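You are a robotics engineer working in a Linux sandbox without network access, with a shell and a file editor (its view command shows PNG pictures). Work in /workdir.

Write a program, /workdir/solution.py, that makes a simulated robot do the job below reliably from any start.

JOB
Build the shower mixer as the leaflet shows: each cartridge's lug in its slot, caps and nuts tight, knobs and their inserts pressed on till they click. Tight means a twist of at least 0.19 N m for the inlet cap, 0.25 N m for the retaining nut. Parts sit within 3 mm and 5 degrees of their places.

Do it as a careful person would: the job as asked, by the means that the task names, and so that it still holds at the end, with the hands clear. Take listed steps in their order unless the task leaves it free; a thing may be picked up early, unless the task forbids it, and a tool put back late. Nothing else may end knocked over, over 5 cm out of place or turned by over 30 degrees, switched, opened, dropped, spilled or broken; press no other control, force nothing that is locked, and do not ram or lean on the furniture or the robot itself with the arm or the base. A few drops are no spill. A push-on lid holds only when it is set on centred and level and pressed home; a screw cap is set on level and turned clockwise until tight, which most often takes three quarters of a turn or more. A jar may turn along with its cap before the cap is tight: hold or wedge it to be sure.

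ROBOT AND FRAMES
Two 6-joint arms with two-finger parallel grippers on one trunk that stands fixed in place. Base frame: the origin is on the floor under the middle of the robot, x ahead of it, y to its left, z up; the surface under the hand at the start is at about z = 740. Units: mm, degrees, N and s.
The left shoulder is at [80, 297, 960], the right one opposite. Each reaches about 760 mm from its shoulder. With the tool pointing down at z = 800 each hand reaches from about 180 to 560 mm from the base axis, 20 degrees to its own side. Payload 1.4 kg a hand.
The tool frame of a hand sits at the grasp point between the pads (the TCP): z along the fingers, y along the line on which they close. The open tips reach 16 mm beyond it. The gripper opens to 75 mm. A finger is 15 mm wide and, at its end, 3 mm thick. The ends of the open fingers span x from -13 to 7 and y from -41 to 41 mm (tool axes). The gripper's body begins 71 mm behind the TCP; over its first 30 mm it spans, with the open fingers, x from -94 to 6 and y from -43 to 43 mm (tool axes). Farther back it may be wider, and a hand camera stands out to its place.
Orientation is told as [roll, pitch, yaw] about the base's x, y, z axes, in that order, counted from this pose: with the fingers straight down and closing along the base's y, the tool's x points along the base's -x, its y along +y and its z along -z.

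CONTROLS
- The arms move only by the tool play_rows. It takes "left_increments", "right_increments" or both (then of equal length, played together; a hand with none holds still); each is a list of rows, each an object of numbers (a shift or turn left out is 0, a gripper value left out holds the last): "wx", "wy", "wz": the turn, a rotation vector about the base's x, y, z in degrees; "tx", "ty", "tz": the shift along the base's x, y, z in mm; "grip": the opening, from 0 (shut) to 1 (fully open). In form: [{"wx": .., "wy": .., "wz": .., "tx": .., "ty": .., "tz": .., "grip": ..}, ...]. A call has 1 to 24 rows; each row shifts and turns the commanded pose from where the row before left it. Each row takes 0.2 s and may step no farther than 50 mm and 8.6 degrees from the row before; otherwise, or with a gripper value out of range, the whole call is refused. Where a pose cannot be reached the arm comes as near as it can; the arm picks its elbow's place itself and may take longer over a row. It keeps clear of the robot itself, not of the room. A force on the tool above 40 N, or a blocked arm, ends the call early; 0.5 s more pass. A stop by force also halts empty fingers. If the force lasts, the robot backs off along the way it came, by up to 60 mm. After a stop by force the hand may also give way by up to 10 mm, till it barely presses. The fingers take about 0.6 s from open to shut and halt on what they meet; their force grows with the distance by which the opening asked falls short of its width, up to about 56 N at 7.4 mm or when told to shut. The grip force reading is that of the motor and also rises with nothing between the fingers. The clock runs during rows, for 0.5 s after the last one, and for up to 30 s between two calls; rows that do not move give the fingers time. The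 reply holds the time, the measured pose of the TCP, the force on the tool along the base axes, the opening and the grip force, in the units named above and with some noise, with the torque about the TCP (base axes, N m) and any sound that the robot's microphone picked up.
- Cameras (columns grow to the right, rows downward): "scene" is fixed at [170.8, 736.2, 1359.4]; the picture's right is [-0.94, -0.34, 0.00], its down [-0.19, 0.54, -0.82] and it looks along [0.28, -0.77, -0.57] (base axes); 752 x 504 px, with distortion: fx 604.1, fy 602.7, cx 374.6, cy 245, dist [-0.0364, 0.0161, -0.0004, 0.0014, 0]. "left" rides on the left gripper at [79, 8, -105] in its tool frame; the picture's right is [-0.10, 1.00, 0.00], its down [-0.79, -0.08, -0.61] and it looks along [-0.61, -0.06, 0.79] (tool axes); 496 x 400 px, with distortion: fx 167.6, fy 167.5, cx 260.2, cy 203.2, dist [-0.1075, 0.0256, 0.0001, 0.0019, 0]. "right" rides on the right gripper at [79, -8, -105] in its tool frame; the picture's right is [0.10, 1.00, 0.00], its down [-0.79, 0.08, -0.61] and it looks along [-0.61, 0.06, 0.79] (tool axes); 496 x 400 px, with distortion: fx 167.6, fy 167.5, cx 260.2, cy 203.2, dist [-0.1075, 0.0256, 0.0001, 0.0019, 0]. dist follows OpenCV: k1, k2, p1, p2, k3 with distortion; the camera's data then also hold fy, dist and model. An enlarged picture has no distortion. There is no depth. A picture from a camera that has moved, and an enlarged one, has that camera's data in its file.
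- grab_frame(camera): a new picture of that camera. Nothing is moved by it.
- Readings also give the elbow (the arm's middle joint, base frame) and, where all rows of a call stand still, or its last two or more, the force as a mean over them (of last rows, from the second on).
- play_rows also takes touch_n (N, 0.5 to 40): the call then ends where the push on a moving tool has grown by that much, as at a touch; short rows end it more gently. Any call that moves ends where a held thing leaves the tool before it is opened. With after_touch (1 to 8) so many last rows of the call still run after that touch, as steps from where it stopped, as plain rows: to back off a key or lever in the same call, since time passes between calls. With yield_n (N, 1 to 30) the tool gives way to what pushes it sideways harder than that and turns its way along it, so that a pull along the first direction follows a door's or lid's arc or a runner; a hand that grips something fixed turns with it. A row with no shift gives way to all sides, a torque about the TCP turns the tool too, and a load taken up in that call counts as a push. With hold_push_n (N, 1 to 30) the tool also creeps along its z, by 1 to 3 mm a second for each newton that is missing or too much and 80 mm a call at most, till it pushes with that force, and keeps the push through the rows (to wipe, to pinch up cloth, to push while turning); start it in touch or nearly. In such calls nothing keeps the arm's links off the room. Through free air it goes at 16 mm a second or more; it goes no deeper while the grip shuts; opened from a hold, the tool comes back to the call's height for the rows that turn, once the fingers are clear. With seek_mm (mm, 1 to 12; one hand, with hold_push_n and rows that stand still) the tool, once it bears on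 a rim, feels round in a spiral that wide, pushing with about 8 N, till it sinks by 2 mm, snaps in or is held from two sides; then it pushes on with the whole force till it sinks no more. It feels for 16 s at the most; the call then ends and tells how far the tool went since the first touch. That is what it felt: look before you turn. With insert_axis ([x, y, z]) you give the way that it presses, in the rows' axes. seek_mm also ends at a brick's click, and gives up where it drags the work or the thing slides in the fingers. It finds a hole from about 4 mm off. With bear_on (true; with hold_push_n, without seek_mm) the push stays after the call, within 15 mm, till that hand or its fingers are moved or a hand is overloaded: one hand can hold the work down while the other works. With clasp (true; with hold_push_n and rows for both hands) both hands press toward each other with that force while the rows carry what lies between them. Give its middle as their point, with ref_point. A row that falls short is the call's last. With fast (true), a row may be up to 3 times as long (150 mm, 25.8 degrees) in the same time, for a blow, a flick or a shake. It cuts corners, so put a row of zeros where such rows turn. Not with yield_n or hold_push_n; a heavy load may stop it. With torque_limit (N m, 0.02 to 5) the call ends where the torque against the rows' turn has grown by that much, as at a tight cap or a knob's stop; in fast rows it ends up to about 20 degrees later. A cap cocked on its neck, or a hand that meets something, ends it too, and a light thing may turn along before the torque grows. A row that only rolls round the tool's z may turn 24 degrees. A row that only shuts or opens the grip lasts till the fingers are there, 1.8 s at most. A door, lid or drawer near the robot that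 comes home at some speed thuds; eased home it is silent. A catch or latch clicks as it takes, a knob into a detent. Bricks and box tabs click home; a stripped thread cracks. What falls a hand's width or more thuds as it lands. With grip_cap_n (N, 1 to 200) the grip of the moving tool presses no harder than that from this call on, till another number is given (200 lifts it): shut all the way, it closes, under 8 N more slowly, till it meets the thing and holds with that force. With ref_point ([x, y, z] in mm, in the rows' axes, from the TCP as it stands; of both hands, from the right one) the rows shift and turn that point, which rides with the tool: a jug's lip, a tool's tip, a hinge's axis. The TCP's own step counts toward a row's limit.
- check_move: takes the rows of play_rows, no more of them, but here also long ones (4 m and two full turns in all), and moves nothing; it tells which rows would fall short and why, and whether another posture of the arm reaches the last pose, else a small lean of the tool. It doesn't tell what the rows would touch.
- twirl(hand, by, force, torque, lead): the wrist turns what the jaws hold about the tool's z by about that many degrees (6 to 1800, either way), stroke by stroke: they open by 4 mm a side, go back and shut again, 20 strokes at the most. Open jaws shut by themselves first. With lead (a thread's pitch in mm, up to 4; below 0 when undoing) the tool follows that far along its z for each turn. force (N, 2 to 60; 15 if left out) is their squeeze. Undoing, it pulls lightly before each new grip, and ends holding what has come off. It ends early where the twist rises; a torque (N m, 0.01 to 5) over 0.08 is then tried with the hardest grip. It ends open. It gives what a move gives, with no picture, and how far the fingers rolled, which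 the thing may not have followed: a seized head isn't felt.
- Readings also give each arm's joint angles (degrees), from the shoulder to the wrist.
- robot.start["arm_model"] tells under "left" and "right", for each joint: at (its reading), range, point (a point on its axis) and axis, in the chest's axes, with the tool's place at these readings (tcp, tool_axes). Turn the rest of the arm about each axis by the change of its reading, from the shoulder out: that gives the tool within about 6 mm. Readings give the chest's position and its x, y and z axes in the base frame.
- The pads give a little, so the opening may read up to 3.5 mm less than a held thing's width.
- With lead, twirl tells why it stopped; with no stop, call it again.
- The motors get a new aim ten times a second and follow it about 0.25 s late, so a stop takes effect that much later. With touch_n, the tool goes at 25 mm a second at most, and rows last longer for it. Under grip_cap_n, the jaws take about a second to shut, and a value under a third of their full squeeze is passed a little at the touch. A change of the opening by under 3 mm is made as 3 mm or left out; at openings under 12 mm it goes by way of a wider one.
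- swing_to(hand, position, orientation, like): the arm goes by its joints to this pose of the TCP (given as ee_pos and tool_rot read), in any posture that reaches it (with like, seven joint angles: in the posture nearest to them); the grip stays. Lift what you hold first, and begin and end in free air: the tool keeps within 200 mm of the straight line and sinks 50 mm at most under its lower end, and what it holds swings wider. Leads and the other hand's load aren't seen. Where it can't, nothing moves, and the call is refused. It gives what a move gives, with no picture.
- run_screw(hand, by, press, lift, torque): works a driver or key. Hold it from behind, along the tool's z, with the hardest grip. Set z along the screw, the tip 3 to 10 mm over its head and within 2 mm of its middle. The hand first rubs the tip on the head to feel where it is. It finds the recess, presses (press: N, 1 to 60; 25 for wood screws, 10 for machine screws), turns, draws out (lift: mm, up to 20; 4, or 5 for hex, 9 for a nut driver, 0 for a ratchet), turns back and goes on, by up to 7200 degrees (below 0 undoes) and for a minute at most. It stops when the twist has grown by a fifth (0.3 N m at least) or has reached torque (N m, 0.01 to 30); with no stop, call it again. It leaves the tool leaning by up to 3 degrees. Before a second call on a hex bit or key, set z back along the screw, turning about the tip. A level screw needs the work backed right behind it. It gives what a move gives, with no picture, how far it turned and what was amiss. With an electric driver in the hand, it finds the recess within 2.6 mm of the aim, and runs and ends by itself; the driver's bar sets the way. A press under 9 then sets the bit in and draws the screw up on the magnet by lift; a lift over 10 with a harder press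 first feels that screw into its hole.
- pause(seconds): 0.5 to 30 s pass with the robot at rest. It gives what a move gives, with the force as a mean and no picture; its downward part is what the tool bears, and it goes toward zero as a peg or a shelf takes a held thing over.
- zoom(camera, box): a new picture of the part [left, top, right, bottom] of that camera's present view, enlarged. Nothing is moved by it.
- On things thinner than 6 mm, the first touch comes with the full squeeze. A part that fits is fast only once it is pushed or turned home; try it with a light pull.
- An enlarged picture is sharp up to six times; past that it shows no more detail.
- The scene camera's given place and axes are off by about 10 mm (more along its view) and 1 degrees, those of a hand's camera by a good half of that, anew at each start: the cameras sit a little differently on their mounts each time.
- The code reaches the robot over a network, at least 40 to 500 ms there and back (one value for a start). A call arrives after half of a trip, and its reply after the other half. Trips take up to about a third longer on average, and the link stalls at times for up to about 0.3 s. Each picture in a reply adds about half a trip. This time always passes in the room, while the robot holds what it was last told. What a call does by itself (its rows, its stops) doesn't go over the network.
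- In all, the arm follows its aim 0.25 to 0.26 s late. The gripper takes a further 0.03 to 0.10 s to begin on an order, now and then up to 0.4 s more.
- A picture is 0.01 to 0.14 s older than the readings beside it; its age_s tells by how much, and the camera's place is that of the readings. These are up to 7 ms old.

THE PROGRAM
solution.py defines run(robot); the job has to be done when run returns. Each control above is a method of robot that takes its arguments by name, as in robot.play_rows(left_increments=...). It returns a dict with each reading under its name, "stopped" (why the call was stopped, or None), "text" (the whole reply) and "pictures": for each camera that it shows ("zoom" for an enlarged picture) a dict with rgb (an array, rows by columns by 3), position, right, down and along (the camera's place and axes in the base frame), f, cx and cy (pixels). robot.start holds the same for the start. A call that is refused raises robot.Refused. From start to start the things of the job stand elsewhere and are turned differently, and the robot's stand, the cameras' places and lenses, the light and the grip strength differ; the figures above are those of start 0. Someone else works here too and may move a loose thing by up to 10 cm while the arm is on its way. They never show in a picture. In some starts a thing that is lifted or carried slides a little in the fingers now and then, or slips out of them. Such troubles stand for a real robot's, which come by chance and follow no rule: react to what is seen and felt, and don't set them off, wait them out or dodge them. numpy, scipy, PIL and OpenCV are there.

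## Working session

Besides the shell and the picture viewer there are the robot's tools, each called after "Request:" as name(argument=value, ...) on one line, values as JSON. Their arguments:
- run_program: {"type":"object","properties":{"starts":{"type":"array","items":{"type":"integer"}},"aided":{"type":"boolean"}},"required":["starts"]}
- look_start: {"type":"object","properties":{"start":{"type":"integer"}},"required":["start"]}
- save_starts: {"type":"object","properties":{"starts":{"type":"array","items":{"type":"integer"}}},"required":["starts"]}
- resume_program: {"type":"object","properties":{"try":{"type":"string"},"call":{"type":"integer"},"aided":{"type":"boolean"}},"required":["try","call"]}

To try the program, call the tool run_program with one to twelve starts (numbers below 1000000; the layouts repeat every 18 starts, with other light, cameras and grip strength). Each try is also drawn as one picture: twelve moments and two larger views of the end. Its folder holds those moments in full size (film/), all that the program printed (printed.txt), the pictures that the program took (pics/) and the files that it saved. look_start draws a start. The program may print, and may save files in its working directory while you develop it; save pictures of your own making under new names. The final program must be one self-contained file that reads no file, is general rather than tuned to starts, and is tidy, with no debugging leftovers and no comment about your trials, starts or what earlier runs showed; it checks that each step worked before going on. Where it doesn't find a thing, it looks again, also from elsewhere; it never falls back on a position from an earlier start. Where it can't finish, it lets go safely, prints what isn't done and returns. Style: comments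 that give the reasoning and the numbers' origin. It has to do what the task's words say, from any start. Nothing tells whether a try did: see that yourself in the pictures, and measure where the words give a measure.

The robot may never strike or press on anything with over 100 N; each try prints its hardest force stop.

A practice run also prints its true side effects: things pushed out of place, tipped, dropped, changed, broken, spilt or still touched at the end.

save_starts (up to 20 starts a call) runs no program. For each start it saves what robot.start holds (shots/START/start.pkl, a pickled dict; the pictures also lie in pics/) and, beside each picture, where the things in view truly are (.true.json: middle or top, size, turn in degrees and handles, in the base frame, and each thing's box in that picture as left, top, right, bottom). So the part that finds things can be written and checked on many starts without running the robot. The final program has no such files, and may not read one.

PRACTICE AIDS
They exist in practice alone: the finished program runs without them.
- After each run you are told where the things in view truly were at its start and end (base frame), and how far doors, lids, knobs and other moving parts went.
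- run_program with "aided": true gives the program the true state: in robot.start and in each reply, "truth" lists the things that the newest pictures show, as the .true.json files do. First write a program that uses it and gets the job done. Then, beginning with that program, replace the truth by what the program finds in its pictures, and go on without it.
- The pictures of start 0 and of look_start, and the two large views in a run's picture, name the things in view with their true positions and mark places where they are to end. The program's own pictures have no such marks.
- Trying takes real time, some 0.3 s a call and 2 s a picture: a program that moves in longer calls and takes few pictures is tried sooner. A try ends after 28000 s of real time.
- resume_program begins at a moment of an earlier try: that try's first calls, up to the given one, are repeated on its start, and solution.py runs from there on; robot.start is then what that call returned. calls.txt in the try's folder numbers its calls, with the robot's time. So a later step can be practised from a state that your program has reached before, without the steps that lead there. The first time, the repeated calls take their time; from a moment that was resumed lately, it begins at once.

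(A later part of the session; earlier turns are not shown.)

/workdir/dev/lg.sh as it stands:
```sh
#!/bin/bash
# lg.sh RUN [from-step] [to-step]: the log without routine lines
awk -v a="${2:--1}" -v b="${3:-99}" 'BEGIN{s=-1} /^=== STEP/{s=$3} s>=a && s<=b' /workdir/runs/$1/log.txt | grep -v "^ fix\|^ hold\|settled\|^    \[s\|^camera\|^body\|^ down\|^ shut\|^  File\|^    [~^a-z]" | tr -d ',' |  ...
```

Request:
run_program(starts=[0,1,2], aided=true)

```text
start 0: the program ran to its end; ended at 341 s after 244 calls; force stops 0; side effects: none; picture: runs/044_start0/film.png
truly, at the start (base frame, mm): check valve middle [393.0, 251.0, 748.0], turned -77.0 degrees; inlet filter middle [314.0, 142.0, 747.0], turned 10.0 degrees; check valve middle [501.0, -183.0, 748.0], turned 107.0 degrees; inlet filter middle [382.0, -52.0, 747.0], turned -11.0 degrees; thermostatic cartridge middle [360.0, 203.0, 780.0], turned -5.0 degrees; trim sleeve middle [585.0, 321.0, 761.0], turned -146.0 degrees; diverter cartridge middle [639.0, 24.0, 774.0], turned 0.0 degrees; trim sleeve middle [640.0, -227.0, 761.0], turned -32.0 degrees; temperature stop ring middle [632.0, 219.0, 745.0], turned 90.0 degrees; face plate middle [450.0, 52.0, 744.0], turned 90.0 degrees; inlet cap middle [353.0, -111.0, 750.0], turned -145.0 degrees; inlet cap middle [370.0, -6.0, 750.0], turned -165.0 degrees; retaining nut middle [566.0, 241.0, 746.0], turned -91.0 degrees; temperature knob middle [469.0, 274.0, 756.0], turned 125.0 degrees; knob insert middle [370.0, 306.0, 748.0], turned 172.0 degrees; retaining nut middle [344.0, -197.0, 746.0], turned 71.0 degrees
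truly, at the end (base frame, mm): check valve middle [569.0, 134.0, 774.0], turned -83.0 degrees; inlet filter middle [570.0, 134.0, 788.0], turned 29.0 degrees; check valve middle [570.0, -54.0, 774.0], turned 105.0 degrees; inlet filter middle [382.0, -52.0, 747.0], turned -11.0 degrees; thermostatic cartridge middle [360.0, 203.0, 780.0], turned -5.0 degrees; trim sleeve middle [585.0, 321.0, 761.0], turned -146.0 degrees; diverter cartridge middle [639.0, 24.0, 774.0], turned 0.0 degrees; trim sleeve middle [640.0, -227.0, 761.0], turned -32.0 degrees; temperature stop ring middle [632.0, 219.0, 745.0], turned 90.0 degrees; face plate middle [450.0, 52.0, 744.0], turned 90.0 degrees; inlet cap middle [353.0, -111.0, 750.0], turned -145.0 degrees; inlet cap middle [370.0, -6.0, 750.0], turned -165.0 degrees; retaining nut middle [566.0, 241.0, 746.0], turned -91.0 degrees; temperature knob middle [469.0, 274.0, 756.0], turned 125.0 degrees; knob insert middle [370.0, 306.0, 748.0], turned 172.0 degrees; retaining nut middle [344.0, -197.0, 746.0], turned 71.0 degrees

start 1: the program ran to its end; ended at 381 s after 269 calls; force stops 0; side effects: none; picture: runs/044_start1/film.png
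truly, at the start (base frame, mm): check valve middle [587.0, -49.0, 748.0], turned -37.0 degrees; inlet filter middle [295.0, 68.0, 747.0], turned -144.0 degrees; check valve middle [505.0, 279.0, 748.0], turned -19.0 degrees; inlet filter middle [358.0, 154.0, 747.0], turned 105.0 degrees; thermostatic cartridge middle [617.0, 290.0, 780.0], turned 101.0 degrees; trim sleeve middle [322.0, 253.0, 761.0], turned -141.0 degrees; diverter cartridge middle [349.0, -132.0, 774.0], turned 76.0 degrees; trim sleeve middle [418.0, -178.0, 761.0], turned -86.0 degrees; temperature stop ring middle [316.0, 4.0, 745.0], turned -165.0 degrees; face plate middle [417.0, 5.0, 744.0], turned -90.0 degrees; inlet cap middle [368.0, -267.0, 750.0], turned -32.0 degrees; inlet cap middle [326.0, -67.0, 750.0], turned 88.0 degrees; retaining nut middle [592.0, 228.0, 746.0], turned 86.0 degrees; temperature knob middle [446.0, 242.0, 756.0], turned 83.0 degrees; knob insert middle [357.0, 114.0, 748.0], turned 2.0 degrees; retaining nut middle [440.0, -240.0, 746.0], turned 85.0 degrees
truly, at the end (base frame, mm): inlet filter middle [295.0, 68.0, 747.0], turned -144.0 degrees; inlet filter middle [519.0, 85.0, 788.0], turned 88.0 degrees; thermostatic cartridge middle [617.0, 290.0, 780.0], turned 101.0 degrees; trim sleeve middle [322.0, 253.0, 761.0], turned -141.0 degrees; diverter cartridge middle [349.0, -132.0, 774.0], turned 76.0 degrees; trim sleeve middle [418.0, -178.0, 761.0], turned -86.0 degrees; temperature stop ring middle [316.0, 4.0, 745.0], turned -165.0 degrees; face plate middle [417.0, 5.0, 744.0], turned -90.0 degrees; inlet cap middle [368.0, -267.0, 750.0], turned -32.0 degrees; inlet cap middle [326.0, -67.0, 750.0], turned 88.0 degrees; retaining nut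 middle [592.0, 228.0, 746.0], turned 86.0 degrees; temperature knob middle [446.0, 242.0, 756.0], turned 83.0 degrees; knob insert middle [357.0, 114.0, 748.0], turned 2.0 degrees; retaining nut middle [440.0, -240.0, 746.0], turned 85.0 degrees; flow knob middle [286.0, -205.0, 753.0], turned -19.0 degrees; knob insert middle [509.0, -314.0, 748.0], turned -55.0 degrees

start 2: the program ran to its end; ended at 534 s after 341 calls; force stops 0; side effects: none; picture: runs/044_start2/film.png
truly, at the start (base frame, mm): check valve middle [383.0, -52.0, 748.0], turned 134.0 degrees; inlet filter middle [517.0, -127.0, 747.0], turned 18.0 degrees; check valve middle [350.0, 176.0, 748.0], turned 57.0 degrees; inlet filter middle [520.0, -239.0, 747.0], turned -59.0 degrees; thermostatic cartridge middle [395.0, 220.0, 780.0], turned 21.0 degrees; trim sleeve middle [476.0, 272.0, 761.0], turned 0.0 degrees; diverter cartridge middle [637.0, -74.0, 774.0], turned 73.0 degrees; trim sleeve middle [604.0, -161.0, 761.0], turned -96.0 degrees; temperature stop ring middle [384.0, 340.0, 745.0], turned -174.0 degrees; face plate middle [453.0, 51.0, 744.0], turned -87.0 degrees; inlet cap middle [637.0, 87.0, 750.0], turned -122.0 degrees; inlet cap middle [369.0, -100.0, 750.0], turned 26.0 degrees; retaining nut middle [583.0, 232.0, 746.0], turned -156.0 degrees; temperature knob middle [336.0, 259.0, 756.0], turned -166.0 degrees; knob insert middle [394.0, 279.0, 748.0], turned 153.0 degrees; retaining nut middle [355.0, -208.0, 746.0], turned -148.0 degrees
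truly, at the end (base frame, mm): check valve middle [570.0, -54.0, 774.0], turned 122.0 degrees; inlet filter middle [570.0, 135.0, 788.0], turned 40.0 degrees; check valve middle [570.0, 134.0, 774.0], turned 41.0 degrees; inlet filter middle [520.0, -239.0, 747.0], turned -59.0 degrees; thermostatic cartridge middle [395.0, 220.0, 780.0], turned 21.0 degrees; trim sleeve middle [476.0, 272.0, 761.0], turned 0.0 degrees; diverter cartridge middle [637.0, -74.0, 774.0], turned 73.0 degrees; trim sleeve middle [604.0, -161.0, 761.0], turned -96.0 degrees; temperature stop ring middle [384.0, 340.0, 745.0], turned -174.0 degrees; face plate middle [453.0, 51.0, 744.0], turned -87.0 degrees; inlet cap middle [637.0, 87.0, 750.0], turned -122.0 degrees; inlet cap middle [369.0, -100.0, 750.0], turned 26.0 degrees; retaining nut middle [583.0, 232.0, 746.0], turned -156.0 degrees; temperature knob middle [336.0, 259.0, 756.0], turned -166.0 degrees; knob insert middle [394.0, 279.0, 748.0], turned 153.0 degrees; retaining nut middle [355.0, -208.0, 746.0], turned -148.0 degrees
```

```bash
cd /workdir; for s in 0 1 2; do echo "#### $s"; W=170 dev/lg.sh 044_start$s 0 | grep -v "steered\| see " | head -42; done
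```

```text
#### 0
=== STEP 0 check valve call 49 time 54.9 cpu 18.36
PICK check valve [-177.34 213.14 -0.0] left 30 -19.3 -24.91 1.02
 hover [-0.06 -0.35 0.0] 5.92 0.32
 sunk [0.02 0.27 54.14] T [570 134 54.0]/-82.0/1
 SET check valve 0 0 [0.05 0.17 50.11] caught 53 [-1.9 0.1 0.0] 0.62 T [570 133 49.0]/-83.0/1
 inspect 0.0 [-0.03 0.33 19.72] 7.17 T [570 134 26.0]/-83.0/0
 depth 0.6 [0.0 94.0 29.0]
=== STEP 1 check valve call 91 time 126.1 cpu 21.35
PICK check valve [-70.27 -224.45 -0.0] right 30 22.47 21.64 0.74
 hover [0.26 0.6 0.0] 6.0 0.15
 sunk [1.01 -0.63 55.41] T [570 134 26.0]/-83.0/0 [572 -54 55.0]/105.0/1
 SET check valve 0 0 [0.38 -0.33 48.94] caught 53 [-1.9 -1.2 -0.2] 0.54 T [570 134 26.0]/-83.0/0 [571 -54 48.0]/105.0/1
 inspect 0.0 [-2.98 -1.3 20.61] 20.44 T [570 134 26.0]/-83.0/0 [570 -54 26.0]/105.0/0
 depth 0.61 [0.0 -94.0 34.0]
=== STEP 2 inlet filter call 128 time 177.7 cpu 24.62
PICK inlet filter [-257.35 104.09 -0.0] left 30 -42.48 -24.91 0.83
 hover [3.43 -1.36 0.0] 1.7 3.93
   UNSTEERED [0.5 -0.44 -0.21] 0.38
 hover [3.28 -0.12 0.0] 6.62 0.74
   UNSTEERED [0.94 -0.28 1.21] 0.38
 hover [-0.93 -0.27 0.0] 5.16 0.19
 hover [-0.45 -0.34 0.0] 5.85 0.15
 sunk [-0.21 -0.36 52.84] T [569 134 53.0]/28.0/9
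 SET inlet filter 0 0 [0.33 -0.37 48.82] caught 53 [1.9 -0.4 1.2] 0.07 T [570 134 47.0]/29.0/9
 inspect 0.67 [-0.14 0.1 8.45] 0.96 T [570 134 47.0]/29.0/9
 inspect 0.76 [0.13 -0.35 2.69] 4.64 T [570 134 40.0]/29.0/8
 inspect 0.72 [0.19 0.04 3.2] 7.35 T [570 134 41.0]/29.0/5
 inspect 0.74 [0.26 -0.03 2.58] 4.55 T [570 134 41.0]/29.0/4
END Traceback (most recent call last):
          ~~~~~~~~~~~~~~~~^^
                     ^^^^^^^^^^^^^^^^^^^^^^^^^^^^^^
RuntimeError: dev stop

#### 1
=== STEP 0 check valve call 49 time 57.9 cpu 16.74
PICK check valve [-13.83 292.14 -0.0] left 30 0.84 -24.41 0.61
 hover [0.53 -0.29 0.0] 8.03 0.3
 sunk [-0.73 0.06 54.35] T [520 84 53.0]/-45.0/2
 SET check valve 0 0 [0.13 0.25 49.97] caught 53 [-0.1 -0.7 0.6] 0.22 T [520 84 49.0]/-45.0/0
 inspect 0.0 [-0.11 0.41 18.42] 6.02 T [521 84 26.0]/-31.0/0
 depth 0.5 [0.0 94.0 28.0]
=== STEP 1 check valve call 92 time 129.8 cpu 20.01
PICK check valve [68.12 -39.25 -0.0] right 30 3.58 21.12 2.04
   UNSTEERED [0.78 0.18 -1.16] 0.35
 hover [-1.08 -0.28 0.0] 9.48 1.48
 hover [-0.65 0.04 0.0] 5.08 0.45
 sunk [-0.95 -0.23 53.69] T [519 -104 53.0]/-19.0/1 [521 84 26.0]/-31.0/0
 SET check valve 0 0 [0.17 -0.13 49.55] caught 53 [0.3 -0.4 1.9] 0.47 T [521 -104 48.0]/-19.0/1 [521 84 26.0]/-31.0/0
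 inspect 0.0 [2.12 0.89 24.94] 29.15 T [520 -104 26.0]/-17.0/0 [521 84 26.0]/-31.0/0
 depth 0.68 [0.0 -94.0 34.0]
=== STEP 2 inlet filter call 140 time 198.0 cpu 23.99
PICK inlet filter [-163.2 163.58 0.0] right 35 53.39 37.39 1.49
 hover [-0.09 -0.53 0.0] 4.67 0.29
   UNSTEERED [-0.2 0.72 -1.94] 0.33
 hover [0.7 -0.32 0.0] 6.77 0.27
   UNSTEERED [-0.82 -0.07 0.72] 0.46
 hover [-0.15 -2.24 0.0] 3.44 0.51
   UNSTEERED [-0.79 -0.81 0.12] 0.25
 hover [-1.84 -1.44 0.0] 3.21 0.63
 sunk [0.11 -0.71 55.76] T [518 83 55.0]/89.0/2
 SET inlet filter 0 0 [1.29 0.77 51.7] caught 53 [-0.6 -0.3 -3.8] 0.27 T [519 83 52.0]/89.0/1
 inspect 0.62 [0.39 -0.16 11.18] 1.06 T [519 83 52.0]/89.0/1
 inspect 0.62 [0.08 -0.53 3.0] 9.86 T [519 85 41.0]/88.0/0
 inspect 0.59 [-0.23 0.29 3.11] 3.19 T [519 85 41.0]/88.0/0
 inspect 0.33 [-0.64 0.69 3.04] 4.91 T [519 85 41.0]/88.0/0
 inspect 0.57 [1.67 0.35 6.7] 27.06 T [519 85 41.0]/88.0/0
END Traceback (most recent call last):
          ~~~~~~~~~~~~~~~~^^
                     ^^^^^^^^^^^^^^^^^^^^^^^^^^^^^^
RuntimeError: dev stop

#### 2
=== STEP 0 check valve call 50 time 71.2 cpu 18.9
PICK check valve [-223.5 131.3 -0.0] left 30 -14.14 -11.98 0.65
   UNSTEERED [-0.73 -1.44 1.42] 0.36
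 hover [-0.56 0.11 0.0] 4.48 0.43
   UNSTEERED [1.05 -0.25 0.93] 0.61
 hover [0.08 -0.91 0.0] 5.66 0.63
 sunk [1.9 -0.44 56.6] T [573 133 56.0]/60.0/1
 SET check valve 0 0 [4.04 -1.29 57.39] caught 53 [-1.1 -0.3 0.2] 0.86 T [575 133 56.0]/60.0/2
 hover [0.44 0.07 0.0] 7.33 0.26
 sunk [-2.5 0.42 55.14] T [569 134 54.0]/60.0/1
 SET check valve 0 0 [1.33 -0.35 48.13] caught 53 [-1.8 1.8 -0.8] 0.28 T [569 134 48.0]/60.0/1
 inspect 0.0 [-1.55 -0.86 21.45] 9.01 T [570 134 26.0]/41.0/0
 depth 0.38 [0.0 94.0 27.0]
=== STEP 1 check valve call 129 time 202.7 cpu 23.52
PICK check valve [-188.05 -88.39 0.0] right 30 31.01 20.02 0.94
 hover [-0.58 -1.22 0.0] 7.74 0.16
   UNSTEERED [-1.49 0.23 -2.41] 0.47
 hover [-1.08 -1.87 0.0] 6.47 0.2
 hover [0.29 -1.06 0.0] 6.62 0.3
 hover [-0.49 0.86 0.0] 6.71 0.7
 sunk [-0.34 1.59 55.84] T [571 -53 55.0]/122.0/1 [570 134 26.0]/41.0/0
 SET check valve 0 0 [-2.16 -1.35 50.75] caught 53 [1.1 0.2 2.3] 0.2 T [570 -54 49.0]/122.0/1 [570 134 26.0]/41.0/0
 hover [1.07 0.09 0.0] 4.99 0.17
 hover [0.02 -0.2 0.0] 4.02 0.56
 sunk [5.65 1.48 57.17] T [576 -51 56.0]/122.0/1 [570 134 26.0]/41.0/0
 SET check valve 0 0 [2.62 0.94 59.41] caught 53 [-0.8 0.2 1.5] 1.12 T [576 -51 56.0]/122.0/1 [570 134 26.0]/41.0/0
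 hover [-0.8 -1.02 0.0] 3.91 0.15
 hover [-0.15 -0.0 0.0] 7.05 0.31
 sunk [-1.89 -0.16 56.39] T [569 -54 55.0]/122.0/0 [570 134 26.0]/41.0/0
 SET check valve 0 0 [1.25 -0.07 48.9] caught 53 [1.4 0.4 -0.7] 0.25 T [570 -54 49.0]/122.0/0 [570 134 26.0]/41.0/0
 inspect 0.0 [-1.57 -2.93 21.46] 19.28 T [570 -54 26.0]/122.0/0 [570 134 26.0]/41.0/0
 depth 0.18 [0.0 -94.0 27.0]
=== STEP 2 inlet filter call 240 time 360.1 cpu 30.8
PICK inlet filter [-53.62 -166.91 0.0] left 40 -40.51 -11.98 2.96
 hover [1.51 -0.11 0.0] 4.95 0.27
 hover [0.63 -0.28 0.0] 4.4 0.45
 hover [0.19 -0.35 0.0] 3.99 0.7
 sunk [-0.57 0.65 53.24] T [570 133 53.0]/46.0/2
 SET inlet filter 0 0 [-1.42 0.37 51.89] caught 53 [-0.3 -0.3 -0.6] 0.33 T [571 133 50.0]/46.0/1
 inspect 0.56 [0.18 -1.11 4.15] 14.15 T [570 135 41.0]/40.0/0
 inspect 0.11 [0.37 -0.11 13.07] 4.79 T [570 135 41.0]/40.0/0
 inspect 0.62 [1.72 -0.09 5.54] 18.24 T [570 135 41.0]/40.0/0
```

```bash
cd /workdir && ls && wc -l src/* && cat dev/build.sh dev/lg.sh dev/edit.py
```

```text
__pycache__
dev
old
pics
runs
shots
solution.py
src
start0
tmp
  136 src/01_geometry.py
  332 src/02_vision.py
  136 src/03_models.py
  367 src/04_hand.py
  168 src/05_survey.py
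  294 src/06_bench.py
  399 src/07_skills.py
  176 src/08_job.py
 2008 total
#!/bin/bash
# dev build: build.sh [checkpoint]; final build: build.sh final
cd /workdir
if [ "$1" = final ]; then cat src/0*.py | grep -v '#D$' > solution.py
else cat src/0*.py dev/dbg.py > solution.py; [ -n "$1" ] && echo "RESUME = '/workdir/$1'" >> solution.py; fi
python3 -m py_compile solution.py && echo built
#!/bin/bash
# lg.sh RUN [from-step] [to-step]: the log without routine lines
awk -v a="${2:--1}" -v b="${3:-99}" 'BEGIN{s=-1} /^=== STEP/{s=$3} s>=a && s<=b' /workdir/runs/$1/log.txt | grep -v "^ fix\|^ hold\|settled\|^    \[s\|^camera\|^body\|^ down\|^ shut\|^  File\|^    [~^a-z]" | tr -d ',' | cut -c1-${W:-150}
def sub(p, a, b):
    p = '/workdir/src/' + p if '/' not in p else p
    s = open(p).read(); assert s.count(a) == 1, (p, s.count(a), a); open(p, 'w').write(s.replace(a, b))
def between(p, a, b, new):
    p = '/workdir/src/' + p if '/' not in p else p
    s = open(p).read(); assert s.count(a) == 1, (p, s.count(a), a); i = s.index(a); j = s.index(b, i + 1) if b else len(s); open(p, 'w').write(s[:i] + new + s[j:])
G, V, M, H, S, B, K, J = '01_geometry.py', '02_vision.py', '03_models.py', '04_hand.py', '05_survey.py', '06_bench.py', '07_skills.py', '08_job.py'
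```

```bash
cd /workdir && cat src/07_skills.py
```

```text
# ---------------------------------------------------------------------------------------------
# Handling the parts.
# ---------------------------------------------------------------------------------------------

class Moved(Trouble):
    """A loose part is not where it was."""


class Step:
    """A part's place on the mixer, as heights of its foot on the axis at y.

    At `rim` it first meets its place, at `caught` it has surely gone in, at `seat` it is home.
    `host` is the kind of part that it goes on, where that can stand a little off the axis.
    """

    def __init__(self, kind, y, rim, caught, seat, host=None, twist=None):
        self.kind, self.y, self.rim, self.caught, self.seat = kind, y, rim, caught, seat
        self.host, self.twist = host, twist

    def at(self, z):
        return np.array([0.0, self.y, z])


STEM_TOP = 106.3
# The leaflet's steps in its order. The heights follow from the parts' measures.
STEPS = [Step(VALVE, y, INLET_TOP, 53, 26) for y in (INLET_Y, -INLET_Y)]
STEPS += [Step(FILTER, y, INLET_TOP, 53, 41) for y in (INLET_Y, -INLET_Y)]
STEPS += [Step(CAP, y, INLET_TOP, 55.2, 49.3, twist=0.19) for y in (INLET_Y, -INLET_Y)]
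STEPS += [Step(THERMOSTAT, SEAT_Y, SEAT_TOP, 62.7, 26.3), Step(DIVERTER, -SEAT_Y, SEAT_TOP, 62.7, 38)]
STEPS += [Step(NUT, y, SEAT_TOP, 63.3, 57.4, twist=0.25) for y in (SEAT_Y, -SEAT_Y)]
STEPS += [Step(RING, SEAT_Y, STEM_TOP, 103, 70.3, THERMOSTAT)]
STEPS += [Step(SLEEVE, y, 70.1, 67, 48.5) for y in (SEAT_Y, -SEAT_Y)]
STEPS += [Step(PLATE, 0, 90.2, 87.5, 74.3, SLEEVE),
          Step(HEAT_KNOB, SEAT_Y, STEM_TOP, 105, 91, THERMOSTAT),
          Step(FLOW_KNOB, -SEAT_Y, STEM_TOP, 105, 91, DIVERTER),
          Step(RED_INSERT, SEAT_Y, 122.6, 121, 116, HEAT_KNOB),
          Step(BLUE_INSERT, -SEAT_Y, 117, 115.4, 110.4, FLOW_KNOB)]

# Where a part is aimed on each try: (toward the robot, to the left) of where its place seems.
AIMS = [(0, 0), (0, 0), (0, 0), (1.5, 0), (-1.5, 0), (0, 1.2), (0, -1.2)]
HOVER = 6           # the gap at which a part is lined up with its place
PUSHES = (16, 22, 28, 33, 37)   # push fits take up to 25 N, the joints' friction up to 12 more
PITCH = 1.6         # of both threads: they sink 4.7 mm in three turns


class Fitter(Bench):

    # Taking hold and letting go.

    def zero_in(self, hand, part, doubt):
        """A close look at a loose part, which also tells the hand its height over the table.

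        Where something hides the part from here, the hand goes by the things around it.
        """
        cover = self.cover_for(part)
        if part.kind is not PLATE and share_shown(hand.view_from(hand.tool), part, cover) < 0.6:
            around = part.pose.p + corners_of((-90, -70, 0), (20, 70, 60))
            picture = hand.look(around)
            fit = hand.sight(picture, cover, Pose(), around.mean(0), spread_of(0.7, 0.2))
            log(' see around', fit.support, fit.count, fit.twist)  #D
            snap(picture, [(cover, fit.pose)], 'around')  #D
            if fit.support > SURE:
                hand.learn(fit)
            return True
        picture = hand.look(part.box(4 * doubt) if part.kind is not PLATE else
                            part.pose(corners_of((-40, -75, 0), (40, 75, 9))))
        fit = hand.sight(picture, part.kind.shape, part.pose, part.pose.p,
                         spread_of((doubt, doubt, 0.1), (0.1, 0.1, doubt / 2)), 3, cover)
        log(' see', part.kind.name, fit.support, fit.twist)  #D
        snap(picture, [(part.kind.shape, fit.pose)], 'see %.2f' % fit.support)  #D
        if fit.support < SURE:
            return False
        part.pose = on_foot(hand.learn(fit))
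        return True

    def pick(self, move):
        """Takes a loose part from the table, looking again at each stage of the way."""
        hand, part, kind = move.hand, move.part, move.part.kind
        turn = move.first - (yaw_of(part.pose) if kind is PLATE else 0)

        def grasp(gap=0.0):
            yaw = turn + (yaw_of(part.pose) if kind is PLATE else 0)
            return grasp_pose(part.pose.p + gap * EZ, kind.hold, yaw, move.lean)

        hand.open(kind.opening)
        view = self.vantage(hand, part, move.first)
        self.travel(hand, view)
        if not self.review(hand, part.pose.p):
            raise Moved()
        self.travel(hand, hand.within_reach(grasp(kind.height - kind.hold + 25)))
        found = self.zero_in(hand, part, 5)
        if found:
            hand.go(grasp(10))
            found = self.zero_in(hand, part, 2)
        if found:
            hand.steer(grasp(5), level=2, height=2.5)
            hand.steer(grasp())
            log(' down', grasp().twist_to(hand.tool), hand.force)  #D
            standing = upright(part.pose.p, yaw_of(grasp()))
            found = hand.shut(kind)
            log(' shut', hand.width, hand.reply[hand.side + '_gripper_force'])  #D
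        self.loose.remove(part)
        if not found:
            hand.open(kind.opening)
            self.travel(hand, view)
            self.review(hand, part.pose.p)
            raise Moved()
        hand.load, hand.held = part, hand.tool.inverse() @ standing
        hand.held.p[1] = 0      # the fingers centre it
        self.rise(hand, 35)
        self.check_hold(hand)

    def check_hold(self, hand, picture=None):
        """Measures anew how the part sits in the fingers, since it may have slid."""
        kind, tool = hand.load.kind, hand.tool
        if not -5 < hand.width - kind.width < 3:
            raise Trouble(f"the {kind.name} has slipped out of the fingers")
        part = Part(kind, hand.load_pose)
        picture = picture or hand.look(part.box(8))
        tool = hand.tool
        turn = np.kron(np.eye(2), tool.R)
        fits = [Fit([picture], kind.shape, tool @ hand.held, turn @ spread @ turn.T,
                    part.pose(kind.hold * EZ), self.mixer()).search(tries).refine()
                for spread, tries in ((spread_of((1, 0.5, 1), 0.05), 1),
                                      (spread_of((4, 0.6, 4), (2, 8, 2)), 5))]
        fit = fits[int(fits[1].support > fits[0].support + 0.04)]
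        log(' hold', fits[0].support, fits[1].support, turn.T @ fit.twist, hand.width)  #D
        if fit is fits[1]: snap(picture, [(kind.shape, fit.pose)], 'SLID')  #D
        if fit.support < SURE - 0.1:
            raise Trouble(f"the {kind.name} is not seen in the fingers")
        hand.held = tool.inverse() @ fit.pose

    def let_go(self, hand, kind, top):
        """Opens, and rises till the fingertips are over the height `top`."""
        hand.open(kind.opening)
        hand.load = None
        self.rise(hand, max(0, top + 28 - hand.tool.p[2]))

    def put_down(self, hand, spot, yaw):
        part = hand.load
        self.travel(hand, hand.carrying(spot + 20 * EZ, yaw))
        self.check_hold(hand)
        hand.steer(hand.carrying(spot + 6 * EZ, yaw), level=2, height=2)
        hand.slide(hand.carrying(spot - 2 * EZ, yaw), step=2.5, rest=1)
        part.pose = on_foot(hand.load_pose)
        self.let_go(hand, part.kind, part.kind.height)
        self.loose.append(part)

    def shift(self, move, spot):
        log('SHIFT', move.part.kind.name, move.hand.side, move.lean, move.first, move.last, move.strain, spot)  #D
        self.pick(move)
        self.put_down(move.hand, spot, move.last)

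    def fetch(self, step):
        """Gets a part for this step into a hand that can put it on. Gives the move.

        Where no one hand reaches both ends, or only awkwardly, the part is set down between the
        arms first. Where another part stands in the way of the hand, that is moved.
        """
        goal = Pose(step.at(step.rim))
        for _ in range(8):
            parts = [part for part in self.loose if part.kind is step.kind]
            if not parts:
                self.look_for(step.kind)
                continue
            # Of two alike, the one further to that side is taken.
            part = max(parts, key=lambda part: part.pose.p[1] * np.sign(step.y))
            move = self.plan_move(part, goal)
            strain, first_move, spot = self.plan_shift(part, goal) if move.strain > 8 else (np.inf,) * 3
            try:
                if strain + 4 < move.strain:
                    self.shift(first_move, spot)
                elif move.strain < np.inf:
                    log('PICK', part.kind.name, part.pose.p, move.hand.side, move.lean, move.first, move.last, move.strain)  #D
                    self.pick(move)
                    return move
                else:
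                    self.clear_way(part)
            except Moved:
                log('MOVED')  #D
                continue
        raise Trouble(f"the {step.kind.name} could not be picked up")

    def clear_way(self, part):
        for other in sorted(self.loose, key=lambda other: np.linalg.norm(other.pose.p - part.pose.p)):
            if other is not part and self.plan_move(part, part.pose, [other]).strain < np.inf:
                strain, move, spot = self.plan_shift(other)
                if strain < np.inf:
                    return self.shift(move, spot)
        raise Trouble(f"no hand can get at the {part.kind.name}")

    def clear_behind(self):
        """Brings forward what stands behind the body, before the growing mixer walls it in."""
        for part in list(self.loose):
            x, y, _ = part.pose.p
            if x > 40 and abs(y) < 175 and part.kind is not THERMOSTAT:
                strain, move, spot = self.plan_shift(part)
                if strain < np.inf:
                    self.shift(move, spot)

    def take_hold(self, hand, part, yaw, lean):
        """Grips a part that is on the mixer."""
        kind = part.kind
        hand.open(kind.opening)
        hand.held = grasp_pose(np.zeros(3), kind.hold, 0, lean).inverse()
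        self.travel(hand, hand.carrying(part.pose.p + 18 * EZ, yaw))
        self.fix(hand, self.surroundings(part.pose.p, kind), shape_of([part], edges=False))
        hand.steer(hand.carrying(part.pose.p + 6 * EZ, yaw), level=2, height=2.5)
        hand.steer(hand.carrying(part.pose.p, yaw))
        if not hand.shut(kind):
            raise Trouble(f"the {kind.name} is not between the fingers")

    # Setting a part on its place.

    @staticmethod
    def surroundings(foot, kind):
        """What a picture has to hold: the part, and enough of the mixer to place the camera."""
        half, middle = (115, 0) if kind is PLATE else (48, foot[1] - 12 * np.sign(foot[1]))
        return corners_of((-30, middle - half, max(foot[2] - 55, 15)),
                          (25, middle + half, foot[2] + min(kind.height, 40)))

    def look_at_place(self, hand):
        """One picture tells both where the mixer is and how the part sits in the fingers."""
        part = Part(hand.load.kind, hand.load_pose)
        picture = self.fix(hand, self.surroundings(part.pose.p, part.kind), shape_of([part], edges=False))
        self.check_hold(hand, picture)
        snap(picture, [(self.mixer(), Pose()), (part.kind.shape, hand.load_pose)], 'place')  #D
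        return picture

    def line_up(self, hand, foot, yaw):
        """Holds the part just over a point, where the shoulder's arc will lower it onto it."""
        for look in range(4):
            arc = hand.rates(hand.held.p)[1]
            before = hand.load_pose.p
            hand.steer(hand.carrying(foot + HOVER * arc / arc[2], yaw), hand.held.p, 0.3, 2.5, arc)
            # After more than a small correction, the joints' play may hide a new error.
            if look and np.linalg.norm(hand.load_pose.p - before) < 1:
                break
            self.look_at_place(hand)
            log(' hover', hand.load_pose.p - foot - arc / arc[2] * (hand.load_pose.p - foot)[2], hand.load_pose.p[2] - foot[2], tilt_of(hand.load_pose))  #D

    def centre_of(self, hand, step, picture):
        """The point on the table under the place's true middle. Stems lean and sleeves float."""
        hosts = [part for part in self.fitted if part.kind is step.host]
        cover = shape_of([Part(step.kind, hand.load_pose)] + [p for p in self.fitted if p not in hosts])
        for host in hosts:
            fit = Fit([picture], host.kind.shape, host.pose, spread_of((0.6, 0.6, 0.3), (0.8, 0.8, 0.1)),
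                      host.pose.p, cover).search().refine()
            log(' host', fit.support, fit.twist, fit.pose(host.kind.height * EZ))  #D
            if fit.support > SURE:
                host.pose = fit.pose
        tops = [host.pose(host.kind.height * EZ) for host in hosts] or [step.at(0)]
        return np.mean(tops, axis=0) * (1, 1, 0)

    def set_on(self, hand, step, yaw):
        """Lowers the part till it has gone into its place. Gives the point under its axis.

        A picture tells the part's direction from the camera far better than its distance. But a
        part that has missed stands on the rim, and that known height puts the distance right.
        """
        entry = STEM_TOP if step.kind in (NUT, SLEEVE, PLATE) else step.rim
        self.travel(hand, hand.carrying(step.at(entry + 26), yaw))
        centre = self.centre_of(hand, step, self.look_at_place(hand))
        if step.kind is NUT:        # its hole clears the stem by under 4 mm
            self.line_up(hand, centre + entry * EZ, yaw)
            hand.slide(hand.carrying(centre + (step.rim + HOVER + 5) * EZ, yaw))
        inward, error = hand.inward(centre), np.zeros(3)
        for toward, aside in AIMS:
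            aim = centre + toward * inward + aside * np.cross(inward, EZ) - error
            self.line_up(hand, aim + step.rim * EZ, yaw)
            hand.sink(hand.held.p, hand.load_pose.p[2] + error[2] - step.rim + 1.5)
            log(' sunk', hand.load_pose.p - centre, truth(step))  #D
            heights = np.linspace(step.rim, max(step.seat, step.rim - 7), 4)
            hand.push([hand.carrying(aim + z * EZ, yaw) for z in heights], 3, centre)
            eye = self.look_at_place(hand).camera.p
            foot = hand.load_pose.p + error - centre
            log(' SET', step.kind.name, toward, aside, foot, 'caught', step.caught, hand.force, tilt_of(hand.load_pose), truth(step))  #D
            if foot[2] < step.caught and np.linalg.norm(foot[:2]) < 2.2:
                return centre
            ray = unit(hand.load_pose.p - eye)
            error = ray * np.clip(error @ ray + (step.rim - foot[2]) / ray[2], -4, 4)
            self.rise(hand, HOVER + 3)
        raise Trouble(f"the {step.kind.name} would not go into its place")

    def lower(self, hand, step, centre):
        """Takes a loosely fitting part as far down as the fingers can go with it."""
        if step.kind in (RING, SLEEVE):
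            hand.slide(hand.carrying(centre + (step.seat + 1) * EZ, yaw_of(hand.tool)), rest=1)
            log(' lowered', hand.load_pose.p, hand.force)  #D

    def press(self, hand, step, centre, depth, forces=PUSHES):
        """Pushes ever harder till the part clicks or is down to a depth. Tells whether it clicked."""
        yaw = yaw_of(hand.tool)
        for force in forces:
            z = hand.load_pose.p[2]
            heights = np.linspace(z, min(z, depth), max(4, int((z - depth) / 3)))
            hand.push([hand.carrying(centre + height * EZ, yaw) for height in heights], force, centre)
            heard = [line for line in hand.reply["text"].lower().splitlines() if "heard" in line]
            log(' push', force, hand.load_pose.p - centre, hand.force, heard, hand.width, truth(step))  #D
            if any("snap" in line or "click" in line for line in heard):
                return True
            if step.host is None and hand.load_pose.p[2] < depth + 1.5:
                break
        return False

    # Turning.

    def swing(self, hand, foot, yaw, step=5.0, **options):
        """Turns the hand about the upright through a foot. Gives why it stopped."""
        start = yaw_of(hand.tool)
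        yaws = np.linspace(start, yaw, int(abs(yaw - start) / step) + 2)
        return hand.follow([hand.carrying(foot, yaw) for yaw in yaws], **options)

    def regrip(self, hand, kind, foot, yaw):
        hand.open(kind.opening)
        self.swing(hand, foot, yaw, step=7.5)
        if not hand.shut(kind):
            raise Trouble(f"the {kind.name} is not between the fingers")

    def tighten(self, step, part):
        """Screws a cap or nut down stroke by stroke. Tells whether it is tight.

        A stop a little over the twist asked for tells that the thread has bottomed. It counts
        only when a new grip, with twice that twist, hardly turns it further.
        """
        hand, lean, first, last = self.plan_turning(part)
        log('TURN', hand.side, lean, first, last)  #D
        part.pose = Pose(step.at(part.pose.p[2]))
        self.take_hold(hand, part, first, lean)
        z, turned, bottomed, tight = part.pose.p[2], 0.0, False, False
        while not tight and turned < 1800:
            before = yaw_of(hand.tool)
            stopped = self.swing(hand, step.at(z - 1), last, step=3 if bottomed else 4.5, rest=2,
                                 torque_limit=step.twist * (2.1 if bottomed else 1.25))
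            stroke = before - yaw_of(hand.tool)
            log('  stroke', stroke, turned + stroke, hand.load_pose.p, hand.torque, stopped and stopped[:30])  #D
            tight = bottomed and bool(stopped) and stroke < 30
            turned, bottomed = turned + max(stroke, 20), bool(stopped)
            z = max(step.seat, z - PITCH * stroke / 360)
            if not tight:
                self.regrip(hand, step.kind, step.at(z), first - 20 * bottomed)
        self.let_go(hand, step.kind, z + step.kind.height if step.kind is CAP else STEM_TOP)
        return tight

    def find_lug(self, hand, step):
        """The direction in which a cartridge's orange lug points, or None if it is hidden."""
        part = Part(step.kind, Pose(step.at(hand.load_pose.p[2])))
        picture = self.fix(hand, self.surroundings(part.pose.p + 15 * EZ, step.kind),
                           shape_of([part], edges=False))
        pose = Fit([picture], step.kind.shape, part.pose, spread_of((0.5, 0.5, 2), (1, 1, 0.1)),
                   step.at(SEAT_TOP), self.mixer()).search().refine().pose
        top = LUG_TOP[step.kind]
        marks = np.array([(x, y, top + z) for x, z in ((14.4, 0), (15.7, -1.5), (15.7, -4.5))
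                          for y in (-2, -1, 0, 1, 2)])
        angles = np.arange(-180, 180)
        points = np.vstack([upright((0, 0, 0), angle)(marks) for angle in angles])
        seen = ~step.kind.shape.hides(points, pose.inverse()(picture.camera.p))
        tints = picture.tints_at(pose(points))
        orange = np.clip((tints[:, 0] - 0.27) / 0.15, 0, 1) * (tints[:, 1] > 0.15)
        scores = (orange * (seen & picture.shows(pose(points)))).reshape(len(angles), -1).sum(1)
        snap(picture, [(step.kind.shape, pose)], 'lug')  #D
        stash(picture, hand, 'lug', step=STEPS.index(step), truth=truth(step))  #D
        log(' lug', angles[scores.argmax()], scores.max(), pose.p, truth(step))  #D
        if scores.max() < 2:
            return None
        weights = np.maximum(scores - scores.max() / 2, 0)
        return np.degrees(np.angle(weights @ np.exp(1j * np.radians(angles))))

    def seat_cartridge(self, step, part):
        """Turns a cartridge in its bore till the lug is over the slot, then pushes it home."""
        hand, lean, first, last = self.plan_turning(part)
        log('TURN', hand.side, lean, first, last)  #D
        part.pose = Pose(step.at(part.pose.p[2]))
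        self.take_hold(hand, part, (first + last) / 2, lean)
        misses = iter((0, 3, -3, 6, -6))
        aim = SLOT + next(misses)
        for _ in range(16):
            lug, foot, yaw = self.find_lug(hand, step), step.at(hand.load_pose.p[2]), yaw_of(hand.tool)
            turn = 90 if lug is None else wrap(aim - lug)
            if abs(turn) < 2:
                self.press(hand, step, step.at(0), step.seat, PUSHES[1:4])
                miss = next(misses, None)
                if hand.load_pose.p[2] < step.seat + 3 or miss is None:
                    break
                aim = SLOT + miss
                continue
            if not last <= yaw + turn <= first:
                # Gripped anew so that the stroke ends where the arm pushes best: in the middle.
                yaw = np.clip((first + last) / 2 - turn, last, first)
                self.regrip(hand, step.kind, foot, yaw)
            self.swing(hand, foot, np.clip(yaw + turn, last, first), step=4, rest=1)
        self.let_go(hand, step.kind, STEM_TOP + 10)


SLOT = 180          # the slots face the robot; 8 mm wide for a 5 mm lug, they allow 5 degrees
LUG_TOP = {THERMOSTAT: 37.0, DIVERTER: 25.5}
LUG_HEIGHT = 7.5
```

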